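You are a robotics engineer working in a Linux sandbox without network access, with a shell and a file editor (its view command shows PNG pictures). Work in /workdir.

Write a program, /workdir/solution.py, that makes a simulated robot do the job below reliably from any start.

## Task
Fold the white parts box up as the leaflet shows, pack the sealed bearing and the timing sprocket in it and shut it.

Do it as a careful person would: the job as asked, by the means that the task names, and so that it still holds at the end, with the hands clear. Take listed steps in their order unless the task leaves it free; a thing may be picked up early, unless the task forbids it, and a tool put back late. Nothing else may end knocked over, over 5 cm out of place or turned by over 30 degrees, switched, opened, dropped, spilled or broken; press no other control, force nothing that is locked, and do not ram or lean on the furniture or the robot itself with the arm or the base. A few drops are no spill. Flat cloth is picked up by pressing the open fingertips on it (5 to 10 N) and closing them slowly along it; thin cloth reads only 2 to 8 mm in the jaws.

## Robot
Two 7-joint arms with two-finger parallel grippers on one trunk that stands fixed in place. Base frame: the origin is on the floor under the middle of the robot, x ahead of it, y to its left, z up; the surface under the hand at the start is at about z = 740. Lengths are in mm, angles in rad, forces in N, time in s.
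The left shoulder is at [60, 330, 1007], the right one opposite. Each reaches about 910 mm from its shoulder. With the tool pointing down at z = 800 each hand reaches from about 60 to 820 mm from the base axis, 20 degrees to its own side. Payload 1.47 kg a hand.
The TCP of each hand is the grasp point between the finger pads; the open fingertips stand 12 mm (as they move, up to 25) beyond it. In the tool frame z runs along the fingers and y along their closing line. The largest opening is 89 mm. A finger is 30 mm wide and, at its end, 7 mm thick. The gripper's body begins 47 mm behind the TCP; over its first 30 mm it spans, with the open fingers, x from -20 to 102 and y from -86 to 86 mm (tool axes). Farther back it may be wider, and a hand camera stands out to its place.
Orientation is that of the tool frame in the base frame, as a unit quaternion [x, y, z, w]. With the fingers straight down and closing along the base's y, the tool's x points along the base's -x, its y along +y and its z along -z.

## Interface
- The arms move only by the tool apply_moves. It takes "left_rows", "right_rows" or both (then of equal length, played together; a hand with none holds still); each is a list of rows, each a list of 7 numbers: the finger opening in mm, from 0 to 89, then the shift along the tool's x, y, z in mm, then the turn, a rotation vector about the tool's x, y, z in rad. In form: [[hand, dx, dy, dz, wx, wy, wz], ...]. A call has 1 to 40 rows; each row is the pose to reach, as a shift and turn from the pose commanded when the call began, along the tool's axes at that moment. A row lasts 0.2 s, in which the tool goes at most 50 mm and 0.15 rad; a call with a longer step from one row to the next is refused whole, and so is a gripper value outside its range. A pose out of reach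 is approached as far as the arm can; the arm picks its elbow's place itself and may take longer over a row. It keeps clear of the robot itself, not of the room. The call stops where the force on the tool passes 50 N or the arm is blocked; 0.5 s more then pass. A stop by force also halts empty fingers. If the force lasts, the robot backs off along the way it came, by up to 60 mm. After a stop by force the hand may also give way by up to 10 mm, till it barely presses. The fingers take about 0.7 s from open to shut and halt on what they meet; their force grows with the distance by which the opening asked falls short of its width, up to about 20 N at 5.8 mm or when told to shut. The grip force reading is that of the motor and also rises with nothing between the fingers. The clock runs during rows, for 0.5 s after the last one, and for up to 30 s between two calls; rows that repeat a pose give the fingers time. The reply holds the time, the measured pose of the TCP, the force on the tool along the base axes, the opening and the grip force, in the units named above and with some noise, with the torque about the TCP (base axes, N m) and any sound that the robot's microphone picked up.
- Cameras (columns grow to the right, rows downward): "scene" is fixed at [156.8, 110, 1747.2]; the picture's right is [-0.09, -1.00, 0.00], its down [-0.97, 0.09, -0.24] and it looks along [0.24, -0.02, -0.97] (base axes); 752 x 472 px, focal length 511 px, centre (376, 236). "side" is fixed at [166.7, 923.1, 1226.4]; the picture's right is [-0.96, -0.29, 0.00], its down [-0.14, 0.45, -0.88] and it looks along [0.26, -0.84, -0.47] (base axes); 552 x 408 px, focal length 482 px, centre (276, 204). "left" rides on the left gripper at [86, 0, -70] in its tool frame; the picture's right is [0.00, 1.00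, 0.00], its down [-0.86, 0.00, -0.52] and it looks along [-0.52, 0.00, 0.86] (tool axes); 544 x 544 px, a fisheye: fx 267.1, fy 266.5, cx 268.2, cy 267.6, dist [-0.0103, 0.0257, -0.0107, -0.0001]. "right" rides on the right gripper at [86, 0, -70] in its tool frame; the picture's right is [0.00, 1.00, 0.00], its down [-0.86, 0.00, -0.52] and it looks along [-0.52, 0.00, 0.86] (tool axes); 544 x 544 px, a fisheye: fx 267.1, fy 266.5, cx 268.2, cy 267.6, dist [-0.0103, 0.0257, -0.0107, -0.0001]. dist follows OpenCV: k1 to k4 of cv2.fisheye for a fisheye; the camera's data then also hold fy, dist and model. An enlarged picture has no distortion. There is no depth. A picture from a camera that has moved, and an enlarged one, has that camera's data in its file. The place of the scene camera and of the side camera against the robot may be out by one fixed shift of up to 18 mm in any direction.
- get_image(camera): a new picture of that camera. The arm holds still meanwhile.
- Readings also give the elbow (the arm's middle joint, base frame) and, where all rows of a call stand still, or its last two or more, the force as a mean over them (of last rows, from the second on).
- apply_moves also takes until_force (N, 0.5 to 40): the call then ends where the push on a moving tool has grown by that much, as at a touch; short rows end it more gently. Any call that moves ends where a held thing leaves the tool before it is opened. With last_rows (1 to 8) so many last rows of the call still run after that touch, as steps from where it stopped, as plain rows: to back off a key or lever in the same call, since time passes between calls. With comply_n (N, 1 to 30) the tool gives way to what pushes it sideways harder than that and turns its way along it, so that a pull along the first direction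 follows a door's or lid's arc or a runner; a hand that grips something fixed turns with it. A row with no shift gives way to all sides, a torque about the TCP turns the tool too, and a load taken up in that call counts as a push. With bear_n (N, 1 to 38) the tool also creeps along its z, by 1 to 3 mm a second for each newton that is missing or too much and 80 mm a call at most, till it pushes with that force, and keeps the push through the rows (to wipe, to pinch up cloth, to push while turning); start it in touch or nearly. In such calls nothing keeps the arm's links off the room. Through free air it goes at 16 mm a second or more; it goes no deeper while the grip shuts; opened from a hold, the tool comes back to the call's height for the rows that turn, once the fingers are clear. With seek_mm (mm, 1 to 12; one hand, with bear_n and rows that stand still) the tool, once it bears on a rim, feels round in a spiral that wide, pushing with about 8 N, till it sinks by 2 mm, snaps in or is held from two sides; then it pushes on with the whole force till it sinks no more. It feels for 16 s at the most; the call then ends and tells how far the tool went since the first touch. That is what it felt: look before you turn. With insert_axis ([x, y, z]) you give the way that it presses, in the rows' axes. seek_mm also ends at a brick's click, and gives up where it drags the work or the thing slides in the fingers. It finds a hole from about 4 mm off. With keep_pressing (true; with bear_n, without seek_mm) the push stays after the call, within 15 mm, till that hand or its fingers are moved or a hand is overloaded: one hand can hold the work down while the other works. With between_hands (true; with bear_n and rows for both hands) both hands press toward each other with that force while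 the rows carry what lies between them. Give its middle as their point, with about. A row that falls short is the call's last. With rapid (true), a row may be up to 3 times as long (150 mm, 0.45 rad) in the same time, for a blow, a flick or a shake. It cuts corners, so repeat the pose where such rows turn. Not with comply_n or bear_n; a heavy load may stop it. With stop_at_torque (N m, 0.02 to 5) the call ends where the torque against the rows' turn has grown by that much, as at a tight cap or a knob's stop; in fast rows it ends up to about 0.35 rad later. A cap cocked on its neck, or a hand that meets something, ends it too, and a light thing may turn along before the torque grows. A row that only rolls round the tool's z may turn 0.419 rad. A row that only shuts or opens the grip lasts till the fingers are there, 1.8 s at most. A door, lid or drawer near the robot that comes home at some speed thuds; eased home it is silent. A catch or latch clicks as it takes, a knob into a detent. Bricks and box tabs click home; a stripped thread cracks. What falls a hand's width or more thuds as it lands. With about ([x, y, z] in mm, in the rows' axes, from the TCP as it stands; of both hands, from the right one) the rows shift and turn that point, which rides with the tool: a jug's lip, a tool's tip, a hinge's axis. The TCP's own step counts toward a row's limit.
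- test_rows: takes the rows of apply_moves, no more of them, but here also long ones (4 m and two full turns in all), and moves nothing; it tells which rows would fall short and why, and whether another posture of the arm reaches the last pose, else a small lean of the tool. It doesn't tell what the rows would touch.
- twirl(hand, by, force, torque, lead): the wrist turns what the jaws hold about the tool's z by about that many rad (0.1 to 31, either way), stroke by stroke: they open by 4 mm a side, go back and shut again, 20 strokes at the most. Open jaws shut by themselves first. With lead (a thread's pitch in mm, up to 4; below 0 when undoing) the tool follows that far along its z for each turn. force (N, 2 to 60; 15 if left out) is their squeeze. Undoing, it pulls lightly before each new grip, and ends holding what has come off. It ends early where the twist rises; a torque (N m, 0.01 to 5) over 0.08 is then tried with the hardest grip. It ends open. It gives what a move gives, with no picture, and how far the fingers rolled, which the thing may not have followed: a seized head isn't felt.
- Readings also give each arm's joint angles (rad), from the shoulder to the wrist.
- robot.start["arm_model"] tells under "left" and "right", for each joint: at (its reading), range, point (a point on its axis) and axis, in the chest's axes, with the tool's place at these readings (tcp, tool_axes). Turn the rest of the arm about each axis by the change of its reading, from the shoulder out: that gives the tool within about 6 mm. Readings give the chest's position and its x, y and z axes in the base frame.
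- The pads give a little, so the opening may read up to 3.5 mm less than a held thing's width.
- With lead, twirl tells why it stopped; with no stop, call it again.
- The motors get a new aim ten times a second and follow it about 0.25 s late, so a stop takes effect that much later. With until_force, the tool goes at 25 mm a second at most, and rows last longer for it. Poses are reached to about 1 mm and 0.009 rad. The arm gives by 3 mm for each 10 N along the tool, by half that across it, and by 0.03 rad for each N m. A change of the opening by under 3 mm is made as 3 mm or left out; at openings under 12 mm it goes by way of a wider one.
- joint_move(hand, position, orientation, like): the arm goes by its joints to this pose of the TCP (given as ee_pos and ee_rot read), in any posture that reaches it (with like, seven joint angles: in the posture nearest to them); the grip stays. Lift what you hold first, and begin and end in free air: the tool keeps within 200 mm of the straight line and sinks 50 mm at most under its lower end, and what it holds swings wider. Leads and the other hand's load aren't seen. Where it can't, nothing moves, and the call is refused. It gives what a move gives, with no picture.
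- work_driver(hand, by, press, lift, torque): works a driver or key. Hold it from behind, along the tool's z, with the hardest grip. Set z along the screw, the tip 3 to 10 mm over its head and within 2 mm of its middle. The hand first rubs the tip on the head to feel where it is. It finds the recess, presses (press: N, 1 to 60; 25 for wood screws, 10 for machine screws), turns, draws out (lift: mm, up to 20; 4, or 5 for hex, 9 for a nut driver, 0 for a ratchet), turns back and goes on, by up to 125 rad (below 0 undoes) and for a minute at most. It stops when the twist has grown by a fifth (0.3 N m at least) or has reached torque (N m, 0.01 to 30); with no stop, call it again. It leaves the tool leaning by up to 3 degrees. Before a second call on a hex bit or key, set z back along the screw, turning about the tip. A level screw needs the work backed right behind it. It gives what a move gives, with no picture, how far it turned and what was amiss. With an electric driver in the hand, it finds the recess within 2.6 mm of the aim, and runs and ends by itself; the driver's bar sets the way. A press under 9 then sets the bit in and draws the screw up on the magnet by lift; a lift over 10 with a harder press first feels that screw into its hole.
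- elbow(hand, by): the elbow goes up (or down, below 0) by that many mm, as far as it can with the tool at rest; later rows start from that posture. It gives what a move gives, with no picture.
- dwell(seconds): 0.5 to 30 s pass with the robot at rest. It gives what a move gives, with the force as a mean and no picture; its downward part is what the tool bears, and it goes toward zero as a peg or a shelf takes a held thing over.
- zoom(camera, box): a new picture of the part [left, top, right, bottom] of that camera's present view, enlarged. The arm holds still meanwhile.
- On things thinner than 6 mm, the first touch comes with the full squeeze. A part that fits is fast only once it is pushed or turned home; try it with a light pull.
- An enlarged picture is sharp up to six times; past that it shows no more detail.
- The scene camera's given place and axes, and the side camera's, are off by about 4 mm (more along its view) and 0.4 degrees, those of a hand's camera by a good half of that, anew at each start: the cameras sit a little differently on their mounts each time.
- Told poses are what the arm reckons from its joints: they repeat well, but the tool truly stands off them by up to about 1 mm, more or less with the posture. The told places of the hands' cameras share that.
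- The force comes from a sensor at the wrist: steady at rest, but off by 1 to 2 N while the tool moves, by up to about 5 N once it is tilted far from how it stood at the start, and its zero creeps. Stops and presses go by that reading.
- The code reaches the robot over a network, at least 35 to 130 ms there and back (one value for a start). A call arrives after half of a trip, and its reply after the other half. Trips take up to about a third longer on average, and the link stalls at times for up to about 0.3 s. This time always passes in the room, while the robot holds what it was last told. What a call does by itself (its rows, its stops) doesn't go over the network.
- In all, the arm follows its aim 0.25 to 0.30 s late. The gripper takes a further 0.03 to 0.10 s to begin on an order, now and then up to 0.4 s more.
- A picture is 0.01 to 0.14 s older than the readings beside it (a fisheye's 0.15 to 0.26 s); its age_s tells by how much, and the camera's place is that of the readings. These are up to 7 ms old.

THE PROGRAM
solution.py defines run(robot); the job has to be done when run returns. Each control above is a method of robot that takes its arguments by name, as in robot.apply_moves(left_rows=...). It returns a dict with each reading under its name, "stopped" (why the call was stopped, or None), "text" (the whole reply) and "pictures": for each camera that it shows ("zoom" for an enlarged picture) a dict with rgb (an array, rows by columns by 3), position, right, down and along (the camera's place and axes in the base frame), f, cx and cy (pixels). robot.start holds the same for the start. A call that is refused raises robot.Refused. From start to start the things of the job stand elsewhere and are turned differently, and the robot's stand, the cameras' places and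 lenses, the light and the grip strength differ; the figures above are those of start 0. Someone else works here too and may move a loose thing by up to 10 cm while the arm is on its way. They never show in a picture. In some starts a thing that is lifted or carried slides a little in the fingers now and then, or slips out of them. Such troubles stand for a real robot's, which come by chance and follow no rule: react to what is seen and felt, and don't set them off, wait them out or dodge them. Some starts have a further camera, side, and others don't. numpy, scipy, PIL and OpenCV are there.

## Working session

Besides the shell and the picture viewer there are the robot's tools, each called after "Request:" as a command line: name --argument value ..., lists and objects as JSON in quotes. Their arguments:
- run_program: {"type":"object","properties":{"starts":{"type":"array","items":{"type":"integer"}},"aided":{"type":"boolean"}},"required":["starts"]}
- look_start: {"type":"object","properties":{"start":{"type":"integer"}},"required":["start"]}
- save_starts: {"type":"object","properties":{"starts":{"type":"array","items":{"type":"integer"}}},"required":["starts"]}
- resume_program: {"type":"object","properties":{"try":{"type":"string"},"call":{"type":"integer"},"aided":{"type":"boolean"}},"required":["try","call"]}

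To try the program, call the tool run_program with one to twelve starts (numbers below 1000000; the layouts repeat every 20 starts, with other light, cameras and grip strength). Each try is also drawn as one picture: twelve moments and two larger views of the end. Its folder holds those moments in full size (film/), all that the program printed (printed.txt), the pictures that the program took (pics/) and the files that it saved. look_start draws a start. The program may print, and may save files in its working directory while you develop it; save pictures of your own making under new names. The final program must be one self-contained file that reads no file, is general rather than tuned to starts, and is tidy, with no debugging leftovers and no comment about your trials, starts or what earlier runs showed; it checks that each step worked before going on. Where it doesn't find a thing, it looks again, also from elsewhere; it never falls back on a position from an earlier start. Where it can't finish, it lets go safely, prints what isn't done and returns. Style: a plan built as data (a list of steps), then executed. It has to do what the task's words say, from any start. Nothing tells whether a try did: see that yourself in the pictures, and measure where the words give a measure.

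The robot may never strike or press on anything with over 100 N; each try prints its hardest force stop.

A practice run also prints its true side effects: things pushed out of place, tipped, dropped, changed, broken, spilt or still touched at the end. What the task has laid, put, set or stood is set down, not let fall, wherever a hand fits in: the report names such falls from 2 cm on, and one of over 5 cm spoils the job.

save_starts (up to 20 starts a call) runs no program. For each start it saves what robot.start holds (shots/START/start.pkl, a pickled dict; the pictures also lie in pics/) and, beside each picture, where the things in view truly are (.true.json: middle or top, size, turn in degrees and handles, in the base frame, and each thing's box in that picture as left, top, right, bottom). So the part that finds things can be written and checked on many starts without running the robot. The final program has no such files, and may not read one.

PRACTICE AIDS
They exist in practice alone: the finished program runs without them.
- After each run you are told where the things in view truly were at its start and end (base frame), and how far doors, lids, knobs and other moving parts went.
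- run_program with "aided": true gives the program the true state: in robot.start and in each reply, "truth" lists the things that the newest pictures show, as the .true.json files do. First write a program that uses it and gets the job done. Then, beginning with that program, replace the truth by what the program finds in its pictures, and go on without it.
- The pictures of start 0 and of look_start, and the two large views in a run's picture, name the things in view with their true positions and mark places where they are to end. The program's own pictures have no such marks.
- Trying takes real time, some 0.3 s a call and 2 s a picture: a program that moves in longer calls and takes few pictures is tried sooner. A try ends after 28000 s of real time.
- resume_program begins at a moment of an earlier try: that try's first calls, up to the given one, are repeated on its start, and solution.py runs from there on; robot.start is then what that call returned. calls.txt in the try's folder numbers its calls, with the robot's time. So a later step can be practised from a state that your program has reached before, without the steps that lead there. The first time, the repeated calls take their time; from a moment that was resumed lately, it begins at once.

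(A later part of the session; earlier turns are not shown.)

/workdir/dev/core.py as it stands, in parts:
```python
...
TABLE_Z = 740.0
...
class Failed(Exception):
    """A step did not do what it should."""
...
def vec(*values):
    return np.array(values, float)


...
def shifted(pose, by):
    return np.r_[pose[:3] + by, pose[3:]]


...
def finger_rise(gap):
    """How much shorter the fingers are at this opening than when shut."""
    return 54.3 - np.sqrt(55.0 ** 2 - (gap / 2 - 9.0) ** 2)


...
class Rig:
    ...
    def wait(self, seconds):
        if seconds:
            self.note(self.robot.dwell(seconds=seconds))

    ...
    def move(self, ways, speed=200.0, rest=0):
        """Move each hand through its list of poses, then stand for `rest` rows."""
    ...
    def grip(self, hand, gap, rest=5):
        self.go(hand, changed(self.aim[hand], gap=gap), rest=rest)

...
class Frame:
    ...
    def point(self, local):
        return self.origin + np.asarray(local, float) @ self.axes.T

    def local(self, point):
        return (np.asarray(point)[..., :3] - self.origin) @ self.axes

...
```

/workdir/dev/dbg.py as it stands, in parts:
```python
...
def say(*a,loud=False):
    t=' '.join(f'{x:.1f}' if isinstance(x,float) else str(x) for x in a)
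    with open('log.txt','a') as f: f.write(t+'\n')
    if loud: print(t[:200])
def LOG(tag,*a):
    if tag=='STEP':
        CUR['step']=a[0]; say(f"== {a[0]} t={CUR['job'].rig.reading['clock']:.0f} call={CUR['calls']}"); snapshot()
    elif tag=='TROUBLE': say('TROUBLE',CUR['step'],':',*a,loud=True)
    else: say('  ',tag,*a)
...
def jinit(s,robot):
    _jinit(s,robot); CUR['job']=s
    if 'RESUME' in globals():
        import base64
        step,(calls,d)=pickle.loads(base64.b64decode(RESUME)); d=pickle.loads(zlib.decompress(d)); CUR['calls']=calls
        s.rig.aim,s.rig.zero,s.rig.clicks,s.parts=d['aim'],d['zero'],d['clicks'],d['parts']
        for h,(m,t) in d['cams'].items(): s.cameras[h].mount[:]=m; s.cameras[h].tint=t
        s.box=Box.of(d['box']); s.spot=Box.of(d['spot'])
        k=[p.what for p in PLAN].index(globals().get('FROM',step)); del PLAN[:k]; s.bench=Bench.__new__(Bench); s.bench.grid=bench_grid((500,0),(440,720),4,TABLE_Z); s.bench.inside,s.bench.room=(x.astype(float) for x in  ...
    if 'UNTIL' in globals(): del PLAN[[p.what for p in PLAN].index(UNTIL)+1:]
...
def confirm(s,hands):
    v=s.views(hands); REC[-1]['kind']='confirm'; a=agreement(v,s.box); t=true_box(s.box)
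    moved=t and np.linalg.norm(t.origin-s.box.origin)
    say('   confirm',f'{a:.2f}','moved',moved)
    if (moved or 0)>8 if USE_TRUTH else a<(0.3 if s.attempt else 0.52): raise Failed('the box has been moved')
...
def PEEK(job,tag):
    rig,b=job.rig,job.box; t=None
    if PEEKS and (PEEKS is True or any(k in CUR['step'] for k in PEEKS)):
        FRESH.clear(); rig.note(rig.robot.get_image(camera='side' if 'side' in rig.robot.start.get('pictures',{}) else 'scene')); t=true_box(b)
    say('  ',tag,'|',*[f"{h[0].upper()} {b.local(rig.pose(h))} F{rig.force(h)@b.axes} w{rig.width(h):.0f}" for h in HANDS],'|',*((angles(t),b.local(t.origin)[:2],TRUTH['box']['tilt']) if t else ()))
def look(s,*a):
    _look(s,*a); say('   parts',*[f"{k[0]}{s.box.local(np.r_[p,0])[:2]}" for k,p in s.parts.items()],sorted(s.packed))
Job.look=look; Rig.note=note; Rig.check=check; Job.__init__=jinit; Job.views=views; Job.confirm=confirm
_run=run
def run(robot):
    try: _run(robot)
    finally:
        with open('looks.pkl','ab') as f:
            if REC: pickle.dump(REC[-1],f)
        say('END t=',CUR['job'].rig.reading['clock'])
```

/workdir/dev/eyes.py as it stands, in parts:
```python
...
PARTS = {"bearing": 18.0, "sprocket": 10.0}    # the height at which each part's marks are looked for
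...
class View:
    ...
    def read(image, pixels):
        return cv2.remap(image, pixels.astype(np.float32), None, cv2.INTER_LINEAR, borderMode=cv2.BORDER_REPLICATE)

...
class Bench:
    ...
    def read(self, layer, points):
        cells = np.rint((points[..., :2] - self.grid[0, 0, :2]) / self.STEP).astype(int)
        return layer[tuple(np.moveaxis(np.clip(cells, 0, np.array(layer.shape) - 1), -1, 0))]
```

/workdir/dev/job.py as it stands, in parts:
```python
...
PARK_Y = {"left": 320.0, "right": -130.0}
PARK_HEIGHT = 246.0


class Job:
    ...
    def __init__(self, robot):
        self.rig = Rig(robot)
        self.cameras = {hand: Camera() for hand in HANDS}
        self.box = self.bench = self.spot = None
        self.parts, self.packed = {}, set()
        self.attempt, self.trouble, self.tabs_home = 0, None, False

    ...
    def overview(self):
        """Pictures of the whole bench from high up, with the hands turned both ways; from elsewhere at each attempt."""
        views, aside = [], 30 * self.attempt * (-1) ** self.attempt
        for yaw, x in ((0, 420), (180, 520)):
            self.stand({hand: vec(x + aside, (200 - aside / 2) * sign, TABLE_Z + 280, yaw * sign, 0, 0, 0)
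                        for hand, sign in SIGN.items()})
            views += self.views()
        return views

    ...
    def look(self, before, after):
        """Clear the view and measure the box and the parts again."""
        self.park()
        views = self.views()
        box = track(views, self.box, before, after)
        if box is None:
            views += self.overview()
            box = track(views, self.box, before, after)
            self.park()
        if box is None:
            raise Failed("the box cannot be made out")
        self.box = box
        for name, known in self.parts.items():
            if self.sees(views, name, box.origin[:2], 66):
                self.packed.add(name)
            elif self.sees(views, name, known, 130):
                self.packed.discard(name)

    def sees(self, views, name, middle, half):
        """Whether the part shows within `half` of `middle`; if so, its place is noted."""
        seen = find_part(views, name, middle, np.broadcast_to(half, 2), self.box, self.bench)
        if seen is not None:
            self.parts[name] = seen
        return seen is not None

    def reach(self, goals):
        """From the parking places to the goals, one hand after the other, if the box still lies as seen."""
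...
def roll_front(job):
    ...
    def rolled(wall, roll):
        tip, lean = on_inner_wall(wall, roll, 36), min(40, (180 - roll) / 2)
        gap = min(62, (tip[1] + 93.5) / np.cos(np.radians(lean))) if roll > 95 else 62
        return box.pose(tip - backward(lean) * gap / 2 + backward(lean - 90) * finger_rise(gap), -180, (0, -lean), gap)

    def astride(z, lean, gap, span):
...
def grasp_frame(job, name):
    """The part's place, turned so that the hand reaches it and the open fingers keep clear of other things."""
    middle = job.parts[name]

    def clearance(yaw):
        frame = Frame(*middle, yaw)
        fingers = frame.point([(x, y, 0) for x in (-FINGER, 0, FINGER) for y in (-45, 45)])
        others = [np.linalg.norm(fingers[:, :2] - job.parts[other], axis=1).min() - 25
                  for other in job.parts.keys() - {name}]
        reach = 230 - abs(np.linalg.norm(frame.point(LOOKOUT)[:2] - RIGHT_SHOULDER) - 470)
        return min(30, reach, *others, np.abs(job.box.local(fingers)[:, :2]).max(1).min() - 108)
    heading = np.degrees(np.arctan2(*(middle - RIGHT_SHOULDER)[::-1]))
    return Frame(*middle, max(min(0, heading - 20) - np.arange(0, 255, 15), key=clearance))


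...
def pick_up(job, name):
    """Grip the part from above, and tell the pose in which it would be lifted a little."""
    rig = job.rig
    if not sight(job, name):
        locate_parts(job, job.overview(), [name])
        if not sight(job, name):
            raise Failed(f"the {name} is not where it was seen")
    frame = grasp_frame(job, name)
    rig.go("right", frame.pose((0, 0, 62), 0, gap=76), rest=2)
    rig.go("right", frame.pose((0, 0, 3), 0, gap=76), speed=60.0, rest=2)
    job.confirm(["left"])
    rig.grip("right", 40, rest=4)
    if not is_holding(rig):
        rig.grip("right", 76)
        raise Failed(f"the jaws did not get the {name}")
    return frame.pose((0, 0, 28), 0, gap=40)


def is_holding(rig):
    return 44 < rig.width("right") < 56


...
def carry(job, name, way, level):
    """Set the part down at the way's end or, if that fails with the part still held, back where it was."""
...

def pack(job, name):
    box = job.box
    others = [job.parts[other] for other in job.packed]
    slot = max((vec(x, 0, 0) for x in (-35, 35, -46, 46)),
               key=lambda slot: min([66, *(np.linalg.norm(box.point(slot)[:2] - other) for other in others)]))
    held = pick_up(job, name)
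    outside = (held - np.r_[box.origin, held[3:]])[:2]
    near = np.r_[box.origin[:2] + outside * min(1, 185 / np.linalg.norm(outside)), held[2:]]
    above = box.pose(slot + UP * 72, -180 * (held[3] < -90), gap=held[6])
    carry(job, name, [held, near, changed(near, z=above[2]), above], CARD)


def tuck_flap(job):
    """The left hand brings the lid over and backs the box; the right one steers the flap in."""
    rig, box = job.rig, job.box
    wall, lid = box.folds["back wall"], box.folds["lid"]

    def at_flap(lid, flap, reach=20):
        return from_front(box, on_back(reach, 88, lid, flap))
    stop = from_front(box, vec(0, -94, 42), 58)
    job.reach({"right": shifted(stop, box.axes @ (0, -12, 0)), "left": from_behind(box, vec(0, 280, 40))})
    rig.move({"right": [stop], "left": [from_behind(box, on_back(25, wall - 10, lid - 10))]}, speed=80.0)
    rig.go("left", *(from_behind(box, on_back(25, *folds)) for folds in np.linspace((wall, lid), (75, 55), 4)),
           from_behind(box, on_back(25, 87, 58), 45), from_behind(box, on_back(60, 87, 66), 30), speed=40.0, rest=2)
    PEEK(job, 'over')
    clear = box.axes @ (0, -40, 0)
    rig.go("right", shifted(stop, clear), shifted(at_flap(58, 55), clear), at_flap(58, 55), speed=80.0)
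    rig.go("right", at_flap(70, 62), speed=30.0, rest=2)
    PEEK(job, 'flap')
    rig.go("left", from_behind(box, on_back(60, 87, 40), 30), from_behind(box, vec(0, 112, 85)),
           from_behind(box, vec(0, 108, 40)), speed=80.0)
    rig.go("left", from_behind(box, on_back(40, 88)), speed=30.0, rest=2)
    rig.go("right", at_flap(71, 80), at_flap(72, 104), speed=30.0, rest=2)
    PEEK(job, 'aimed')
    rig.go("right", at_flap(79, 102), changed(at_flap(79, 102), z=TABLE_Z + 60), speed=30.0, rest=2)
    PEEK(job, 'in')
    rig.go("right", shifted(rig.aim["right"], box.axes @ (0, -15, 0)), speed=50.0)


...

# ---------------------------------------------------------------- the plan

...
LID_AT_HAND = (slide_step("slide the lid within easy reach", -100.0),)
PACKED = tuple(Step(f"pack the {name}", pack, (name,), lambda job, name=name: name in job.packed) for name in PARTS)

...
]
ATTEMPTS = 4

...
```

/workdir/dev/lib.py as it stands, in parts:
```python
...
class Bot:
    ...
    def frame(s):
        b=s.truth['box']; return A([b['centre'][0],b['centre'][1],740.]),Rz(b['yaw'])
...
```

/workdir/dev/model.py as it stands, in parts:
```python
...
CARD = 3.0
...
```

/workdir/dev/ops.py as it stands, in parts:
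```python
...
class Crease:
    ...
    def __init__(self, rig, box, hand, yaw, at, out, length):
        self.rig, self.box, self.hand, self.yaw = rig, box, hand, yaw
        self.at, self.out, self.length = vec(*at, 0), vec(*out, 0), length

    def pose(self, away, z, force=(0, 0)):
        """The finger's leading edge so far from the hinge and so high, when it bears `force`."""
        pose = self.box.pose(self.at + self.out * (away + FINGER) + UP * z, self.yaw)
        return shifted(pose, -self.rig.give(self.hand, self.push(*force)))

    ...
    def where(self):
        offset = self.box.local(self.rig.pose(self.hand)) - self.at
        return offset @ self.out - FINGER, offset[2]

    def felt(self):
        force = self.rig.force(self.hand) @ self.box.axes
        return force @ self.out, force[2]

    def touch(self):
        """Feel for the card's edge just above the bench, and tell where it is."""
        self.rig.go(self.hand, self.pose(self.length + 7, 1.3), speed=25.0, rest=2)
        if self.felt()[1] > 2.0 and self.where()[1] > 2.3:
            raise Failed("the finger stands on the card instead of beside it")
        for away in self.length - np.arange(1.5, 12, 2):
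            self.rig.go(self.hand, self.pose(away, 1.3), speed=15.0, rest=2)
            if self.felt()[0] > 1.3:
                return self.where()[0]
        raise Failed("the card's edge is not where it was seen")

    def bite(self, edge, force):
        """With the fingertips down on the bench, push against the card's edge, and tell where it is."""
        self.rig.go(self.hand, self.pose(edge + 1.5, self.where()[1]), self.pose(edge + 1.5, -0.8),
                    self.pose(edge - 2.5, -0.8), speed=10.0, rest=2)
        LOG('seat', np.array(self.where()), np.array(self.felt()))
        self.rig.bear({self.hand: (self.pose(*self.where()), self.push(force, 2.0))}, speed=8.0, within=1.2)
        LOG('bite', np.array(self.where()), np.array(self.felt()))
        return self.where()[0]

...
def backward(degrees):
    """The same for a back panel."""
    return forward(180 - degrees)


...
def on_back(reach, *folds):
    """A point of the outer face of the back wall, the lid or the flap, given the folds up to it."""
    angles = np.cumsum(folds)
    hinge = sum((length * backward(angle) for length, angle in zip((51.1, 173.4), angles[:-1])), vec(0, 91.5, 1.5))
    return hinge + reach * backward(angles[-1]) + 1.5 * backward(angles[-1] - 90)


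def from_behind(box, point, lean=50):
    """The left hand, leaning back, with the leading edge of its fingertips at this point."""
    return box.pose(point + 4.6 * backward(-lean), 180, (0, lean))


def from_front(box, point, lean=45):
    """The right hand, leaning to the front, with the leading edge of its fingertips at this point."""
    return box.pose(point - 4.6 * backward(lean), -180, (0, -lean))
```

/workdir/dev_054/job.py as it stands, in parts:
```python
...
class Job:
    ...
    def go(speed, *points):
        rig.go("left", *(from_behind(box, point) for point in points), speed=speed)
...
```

```bash
cd /workdir/dev
cat > ed.py <<'E'
def sub(f,a,b):
    s=open('/workdir/dev/'+f).read(); assert s.count(a)==1,(f,a,s.count(a)); open('/workdir/dev/'+f,'w').write(s.replace(a,b))
def between(f,a,b,new):
    s=open('/workdir/dev/'+f).read(); assert s.count(a)==1,(f,a,s.count(a)); i=s.index(a); j=s.index(b,i) if b else len(s)
    open('/workdir/dev/'+f,'w').write(s[:i]+new+s[j:])
E
python3 - <<'E'
from ed import *
between('ops.py','    def touch(self):','    def bite(self','''    def touch(self):
        """Feel for the bench, then for the card's edge just above it, and tell where that is."""
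        self.rig.go(self.hand, self.pose(self.length + 7, -1.8), speed=25.0, rest=2)
        self.bench = self.where()[1]
        LOG('bench', self.bench, np.array(self.felt()))
        if self.bench > 2.0:
            raise Failed("the finger stands on the card instead of beside it")
        z = self.bench + 1
        for away in self.length + vec(5, 2, -1.5, -3.5, -5.5, -7.5, -9.5):
            self.rig.go(self.hand, self.pose(away, z), speed=15.0, rest=2)
            outward, upward = self.felt()
            LOG('feel', away - self.length, z, np.array(self.where()), np.array(self.felt()))
            if outward > 1.3 + 1.5 * max(0, upward):
                return self.where()[0]
            z += np.clip(self.bench + 1 - self.where()[1], -1, 0.5)
        raise Failed("the card's edge is not where it was seen")

''')
sub('ops.py','''        self.rig.go(self.hand, self.pose(edge + 1.5, self.where()[1]), self.pose(edge + 1.5, -0.8),
                    self.pose(edge - 2.5, -0.8), speed=10.0, rest=2)
''','''        self.rig.go(self.hand, self.pose(edge + 1.5, self.where()[1]), self.pose(edge + 1.5, self.bench - 1),
                    self.pose(edge - 2.5, self.bench - 1), speed=10.0, rest=2)
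''')
sub('ops.py','''vec(*at, 0), vec(*out, 0), length
''','''vec(*at, 0), vec(*out, 0), length
        self.bench = 0.0    # the height at which this hand has felt the bench
''')
between('ops.py','def from_front(',None,'''def from_front(box, point, lean, gap, finger=1):
    """The right hand, leaning to the front, with its upper (1) or lower (-1) fingertip at this point."""
    middle = point - finger * gap / 2 * backward(lean) + finger_rise(gap) * backward(lean - 90)
    return box.pose(middle, -180, (0, -lean), gap)
''')
sub('job.py','''        return box.pose(tip - backward(lean) * gap / 2 + backward(lean - 90) * finger_rise(gap), -180, (0, -lean), gap)
''','''        return from_front(box, tip, lean, gap)
''')
between('job.py','def tuck_flap(job):','# ---------------------------------------------------------------- the plan','''def on_lid(box, lid, gap=56):
    """The right hand's upper fingertip on the lid's end, the lower one in front of the flap."""
    return from_front(box, on_back(153, 88, lid), 20, gap)


def tuck_flap(job):
    """The left hand brings the lid over and backs the box; the right one, astride the lid's end, steers the flap in."""
    rig, box = job.rig, job.box
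    wall, lid = box.folds["back wall"], box.folds["lid"]

    def at_flap(lid, flap):
        return from_front(box, on_back(20, 88, lid, flap), 45, 30, finger=-1)
    stop = box.pose((0, -96.4, 38), -180, (0, -58))
    job.reach({"right": shifted(stop, box.axes @ (0, -12, 0)), "left": from_behind(box, vec(0, 280, 40))})
    rig.move({"right": [stop], "left": [from_behind(box, on_back(25, wall - 10, lid - 10))]}, speed=80.0)
    rig.go("left", *(from_behind(box, on_back(25, *folds)) for folds in np.linspace((wall, lid), (75, 55), 4)),
           from_behind(box, on_back(25, 87, 58), 45), from_behind(box, on_back(60, 87, 66), 30), speed=40.0, rest=2)
    PEEK(job, 'over')
    clear = box.axes @ (0, -40, 0)
    rig.go("right", shifted(stop, clear), shifted(at_flap(58, 55), clear), at_flap(58, 55), speed=80.0)
    rig.go("right", at_flap(70, 62), speed=30.0, rest=2)
    PEEK(job, 'flap')
    rig.go("left", from_behind(box, on_back(60, 87, 40), 30), from_behind(box, vec(0, 112, 85)),
           from_behind(box, vec(0, 108, 40)), speed=80.0)
    rig.go("left", from_behind(box, on_back(40, 88)), speed=30.0, rest=2)
    rig.go("right", at_flap(71, 80), at_flap(72, 104), speed=30.0, rest=2)
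    PEEK(job, 'aimed')
    rig.go("right", at_flap(79, 102), at_flap(82, 101), speed=30.0, rest=2)
    PEEK(job, 'in')
    rig.go("right", on_lid(box, 83, 30), on_lid(box, 84), speed=12.0, rest=2)
    PEEK(job, 'handed')


def shut_lid(job):
    rig, box = job.rig, job.box
    if box.folds["back wall"] + box.folds["lid"] < 160:
        tuck_flap(job)
    else:
        job.reach({"right": on_lid(box, 70), "left": from_behind(box, vec(0, 125, 40))})
        rig.go("left", from_behind(box, on_back(40, 88)), speed=30.0)
    rig.go("right", on_lid(box, 93), speed=30.0, rest=2)
    rig.wait(8)
    PEEK(job, 'pressed')
    rig.go("right", on_lid(box, 80), speed=30.0)
    rig.go("left", shifted(rig.aim["left"], box.axes @ (0, 30, 0)), speed=30.0)


''')
between('job.py','def pack(job, name):','def on_lid(','''def pack(job, name):
    """Carry the part low to the box and just over its wall, or move it to its place within the box."""
    box = job.box
    other, = (job.parts[other] for other in job.parts.keys() - {name})
    slot = max((vec(x, 0) for x in (-35, 35, -44, 44)),
               key=lambda slot: min(66, np.linalg.norm(box.point((*slot, 0))[:2] - other)))
    held = pick_up(job, name)

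    def at(place, z):
        return box.pose((*place, z), -180 * (held[3] < -90), gap=held[6])
    start = job.place_of(name)
    near = start * 150 / abs(start).max()
    if abs(start).max() < WALLS:
        way = [np.r_[at(slot, 31)[:3], held[3:]]]
    else:
        way = [np.r_[at(near, 28)[:3], held[3:]], at(near, 28), at(near, 68), at(np.clip(near, -40, 40), 68)]
    carry(job, name, [held, *way, at(slot, 31)], CARD)


''')
sub('job.py','''        return min(30, reach, *others, np.abs(job.box.local(fingers)[:, :2]).max(1).min() - 108)
''','''        walls = side * (np.abs(job.box.local(fingers)[:, :2]).max(1) - WALLS) - 21
        return min(30, reach, *others, *walls)
''')
sub('job.py','''    middle = job.parts[name]

''','''    middle, side = job.parts[name], np.sign(abs(job.place_of(name)).max() - WALLS)

''')
sub('job.py','''    frame = grasp_frame(job, name)
    rig.go("right", frame.pose((0, 0, 62), 0, gap=76), rest=2)
    rig.go("right", frame.pose((0, 0, 3), 0, gap=76), speed=60.0, rest=2)
    job.confirm(["left"])
    rig.grip("right", 40, rest=4)
    if not is_holding(rig):
        rig.grip("right", 76)
        raise Failed(f"the jaws did not get the {name}")
    return frame.pose((0, 0, 28), 0, gap=40)
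''','''    frame = grasp_frame(job, name)
    level, gap = (CARD, 64) if abs(job.place_of(name)).max() < WALLS else (0, 76)
    rig.go("right", frame.pose((0, 0, 62), 0, gap=gap), rest=2)
    rig.go("right", frame.pose((0, 0, level + 3), 0, gap=gap), speed=60.0, rest=2)
    job.confirm(["left"])
    rig.grip("right", 40, rest=4)
    if not is_holding(rig):
        rig.grip("right", gap)
        raise Failed(f"the jaws did not get the {name}")
    return frame.pose((0, 0, level + 28), 0, gap=40)
''')
sub('job.py','''            if self.sees(views, name, box.origin[:2], 66):
                self.packed.add(name)
            elif self.sees(views, name, known, 130):
                self.packed.discard(name)
''','''            if self.sees(views, name, box.origin[:2], 66) or self.sees(views, name, known, 130):
                self.packed[name] = self.is_stowed(name)

    def place_of(self, name):
        return self.box.local(np.r_[self.parts[name], TABLE_Z])[:2]

    def is_stowed(self, name):
        """Whether the part lies in the box, clear of the lid's wings and flap or else where no finger fits."""
        x, y = abs(self.place_of(name))
        return (x < 50 and y < 20) or (38 < x < WALLS and 38 < y < WALLS)
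''')
sub('job.py','self.parts, self.packed = {}, set()','self.parts, self.packed = {}, dict.fromkeys(PARTS, False)')
sub('job.py','lambda job, name=name: name in job.packed)','lambda job, name=name: job.packed[name])')
sub('job.py','''PARK_HEIGHT = 246.0
''','''PARK_HEIGHT = 246.0
WALLS = 87.0    # how far the box's walls stand from its middle
''')
sub('job.py','views, aside = [], 30 * self.attempt * (-1) ** self.attempt','views, aside = [], (0, -30, 60, -90)[self.attempt % 4]')
sub('job.py','ATTEMPTS = 4','ATTEMPTS = 5')
sub('dbg.py',"s.packed=d['packed'];","s.packed=d['packed'] if isinstance(d['packed'],dict) else {k:k in d['packed'] for k in PARTS};")
sub('dbg.py',"sorted(s.packed))","[k for k in s.packed if s.packed[k]])")
sub('dbg.py',"    try: _run(robot)\n","""    try:
        _run(robot)
        if globals().get('HOLD'): CUR['job'].rig.wait(30); CUR['job'].rig.wait(30)
""")
E
cat > x5.py <<'E'

_sd=set_down
def set_down(job,name,way,level):
    d=DROPS.get(name)
    if d is not None and level>0:
        DROPS.pop(name); rig=job.rig
        rig.go('right',way[0],speed=60.); rig.go('right',*way[1:-2],job.box.pose((*d,68),way[-1][3]-job.box.yaw,gap=40),speed=120.)
        rig.grip('right',70); say('DROPPED',name,d,loud=True); raise Failed('dropped')
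    _sd(job,name,way,level)
E
grep -n "carry\|set_down" job.py; sed -n '/^def set_down/,/^def pack/p' job.py; ./mk; timeout 550 python3 mock.py 8 | tail; cat mock.py
```

```text
173:    carry(job, name, [held, np.r_[goal[:2], held[2:]]], 0.0)
437:def set_down(job, name, way, level):
455:def carry(job, name, way, level):
458:        set_down(job, name, way, level)
461:            set_down(job, name, [changed(pose, z=TABLE_Z + 90) for pose in (job.rig.aim["right"], way[0])], 0.0)
481:    carry(job, name, [held, *way, at(slot, 31)], CARD)
603:def carry_out(job, step):
612:            carry_out(job, need)
625:            carry_out(job, step)
def set_down(job, name, way, level):
    """Lift the part to the way's first pose, follow the way, and lower it till the surface at `level` takes it."""
    rig = job.rig
    rig.go("right", way[0], speed=60.0)
    rig.go("right", *way[1:], speed=120.0, rest=2)
    if not is_holding(rig):
        raise Failed(f"the {name} slipped out of the jaws")
    rig.tare("right")
    for z in (18, 14, 10, 7, 4.5, 2):
        rig.go("right", changed(way[-1], z=TABLE_Z + level + z), speed=60.0 if z == 18 else 20.0, rest=2)
        if rig.force("right")[2] > 2.5:
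            break
    PEEK(job, 'low')
    LOG('set', z, rig.force('right'), rig.width('right'))
    rig.grip("right", 64, rest=3)
    job.parts[name] = way[-1][:2]


def carry(job, name, way, level):
    """Set the part down at the way's end or, if that fails with the part still held, back where it was."""
    try:
        set_down(job, name, way, level)
    except Failed:
        if is_holding(job.rig):
            set_down(job, name, [changed(pose, z=TABLE_Z + 90) for pose in (job.rig.aim["right"], way[0])], 0.0)
        raise


def pack(job, name):
TROUBLE fold the back wall : the card's edge slid off the finger
The box is folded, packed and shut.
840.6000000000014 478 49
import sys,os,pickle,copy; sys.path.insert(0,'/workdir'); os.makedirs('/tmp/mock',exist_ok=True); os.chdir('/tmp/mock')
for f in ('log.txt','looks.pkl'):
    if os.path.exists(f): os.remove(f)
import numpy as np, solution as S
from scipy.spatial.transform import Rotation as R
n=sys.argv[1] if len(sys.argv)>1 else '8'
L=pickle.load(open(f'/workdir/runs/050_start{n}/looks.pkl','rb'))
class Robot:
    class Refused(Exception): pass
    def __init__(s):
        s.start=pickle.load(open(f'/workdir/shots/{n}/start.pkl','rb')); s.r={k:v for k,v in s.start.items() if k!='pictures'}; s.r['text']=''; s.k=0; s.calls=0; s.pics=0
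    def out(s,t): s.r['clock']+=t+.1; s.calls+=1; return dict(s.r)
    def apply_moves(s,**kw):
        for k,rows in kw.items():
            h=k[:-5]; p=np.array(s.r[h+'_ee_pos']); q=R.from_quat(s.r[h+'_ee_rot']); a=np.zeros(7); assert 1<=len(rows)<=40
            for b in np.array(rows):
                d=np.linalg.norm(b[1:4]-a[1:4]); w=(R.from_rotvec(a[4:]).inv()*R.from_rotvec(b[4:])).as_rotvec()
                assert 0<=b[0]<=89 and d<=50 and (np.linalg.norm(w)<=.15 or (d<1e-6 and np.hypot(*w[:2])<1e-6 and abs(w[2])<.419)),(d,w); a=b
            s.r[h+'_ee_pos']=list(p+q.apply(a[1:4])); s.r[h+'_ee_rot']=list((q*R.from_rotvec(a[4:])).as_quat()); s.r[h+'_width']=a[0]
        return s.out(.2*len(rows)+.5)
    def joint_move(s,hand,position,orientation,like):
        s.r[hand+'_ee_pos']=position; s.r[hand+'_ee_rot']=orientation; s.r[hand+'_joint angles']=like; return s.out(2)
    def dwell(s,seconds): return s.out(seconds)
    def get_image(s,camera):
        s.pics+=1
        if camera not in S.HANDS: return s.out(0)
        h,p,_=L[s.k%4]; s.k+=1; return dict(s.out(0),pictures={camera:p})
S.Crease.felt=lambda s:(5,0); S.Job.confirm=lambda s,h:None; S.is_holding=lambda r:True; S.Rig.bear=lambda s,w,**k:(s.move({h:[p] for h,(p,f) in w.items()},speed=20,rest=2),setattr(s,'clicks',s.clicks+(s.force('right')[0]==0 and 'roll' in S.CUR['step'])),0)[2]
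S._track=lambda v,b,p,e:b.folded(e); S.refine0=S.refine; fp=S.find_part
S.find_part=lambda v,n,m,h,*b: fp(v,n,m,h,*b) if h[0]>200 else (S.SCORES.get(n) and np.array(m) if h[0]>100 else S.CUR['job'].parts[n] if abs(S.CUR['job'].parts[n]-m).max()<66 else None)
S.refine=lambda v,b,*a,**k: S.refine0(v,b,*a,**k) if 'find' in S.CUR['step'] else b
X0=float(sys.argv[2]) if len(sys.argv)>2 else None
if X0: S.free_spot=lambda b:S.Box(X0,0,0)
lim=np.array(pickle.load(open(f'/workdir/shots/{n}/start.pkl','rb'))['arm_model']['left']['range']); W={}
_mv=S.Rig.move
def mv(s,ways,**k):
    for h,way in ways.items():
        for p in list(way)[::4]+[list(way)[-1]]:
            q=s.arms[h].upright_posture(p); m=np.minimum(q-lim[:,0],lim[:,1]-q); e=np.linalg.norm(s.arms[h].forward(q)[0]-p[:3])
            if e>1: m[3]=-9
            key=S.CUR['step'],h
            if key not in W or m.min()<W[key][0]: W[key]=m.min(),m.argmin()+1,p,q
    _mv(s,ways,**k)
if X0: S.Rig.move=mv
r=Robot(); S.run(r)
for k,v in W.items():
    if v[0]<.3: print(k,'%.2f j%d'%v[:2],*v[2:])
pass; print(r.r['clock'],r.calls,r.pics)
```

```bash
cd /workdir; ls; ls dev; ls runs | tail -30; wc -l dev/*.py; cat dev/mk dev/mkfinal
```

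```text
dev
dev_054
dev_055
dev_061
dev_final_a
final_a.py
pics
runs
shots
solution.py
start0
tab.py
v
core.py
dbg.py
ed.py
eyes.py
job.py
lg
lgg
lib.py
mk
mkfinal
mock.py
model.py
mont.py
old
ops.py
rect.py
rl.py
stat.py
tr.py
tt.py
vlib.py
x1.py
x2.py
x3.py
x4.py
x5.py
061_start45
061_start46
061_start49
061_start50
061_start51
061_start52
061_start54
062_start44
063_start44
064_start52
065_start52
066_start60
066_start64
066_start67
066_start68
066_start73
066_start75
066_start76
066_start77
066_start78
066_start79
067_start73
067_start76
067_start78
068_start76
069_start76
070_start76
071_start76
072_start76
073_start76
  245 dev/core.py
  112 dev/dbg.py
    5 dev/ed.py
  272 dev/eyes.py
  630 dev/job.py
  101 dev/lib.py
   48 dev/mock.py
  123 dev/model.py
   19 dev/mont.py
  173 dev/ops.py
   11 dev/rect.py
   22 dev/rl.py
   11 dev/stat.py
   19 dev/tr.py
   24 dev/tt.py
   38 dev/vlib.py
   26 dev/x1.py
   11 dev/x2.py
    7 dev/x3.py
   10 dev/x4.py
    9 dev/x5.py
 1916 total
#!/usr/bin/env python3
# mk [-r RUNDIR 'step words'] [NAME=value ...]
import sys,glob,os,pickle,base64
os.chdir('/workdir/dev'); a=sys.argv[1:]; pre='USE_TRUTH=False\nPEEKS=False\n'
if a and a[0]=='-r':
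    st=pickle.load(open(f'/workdir/runs/{a[1]}/state.pkl','rb'))
    k=[x for x in st if a[2] in x][0]; pre+='RESUME=%r\n'%base64.b64encode(pickle.dumps((k,st[k]))).decode(); print(a[1],k,'call',st[k][0]); a=a[3:]
extra=[x for x in a if x.endswith('.py')]
pre+=''.join(x+'\n' for x in a if x not in extra)
open('../solution.py','w').write(''.join(open(f).read() for f in ('core.py','model.py','eyes.py','ops.py','job.py'))+'\n'+pre+''.join(open(f).read() for f in ['dbg.py']+extra))
#!/usr/bin/env python3
import os,re
os.chdir('/workdir/dev')
s=''.join(open(f).read() for f in ('core.py','model.py','eyes.py','ops.py','job.py'))
s=''.join(l for l in s.splitlines(True) if not re.match(r'\s*(LOG\(|PEEK\(|SCORES\[)',l))
s=re.sub(r'\n{4,}','\n\n\n',s).rstrip('\n')+'\n'
open('../solution.py','w').write(s)
```

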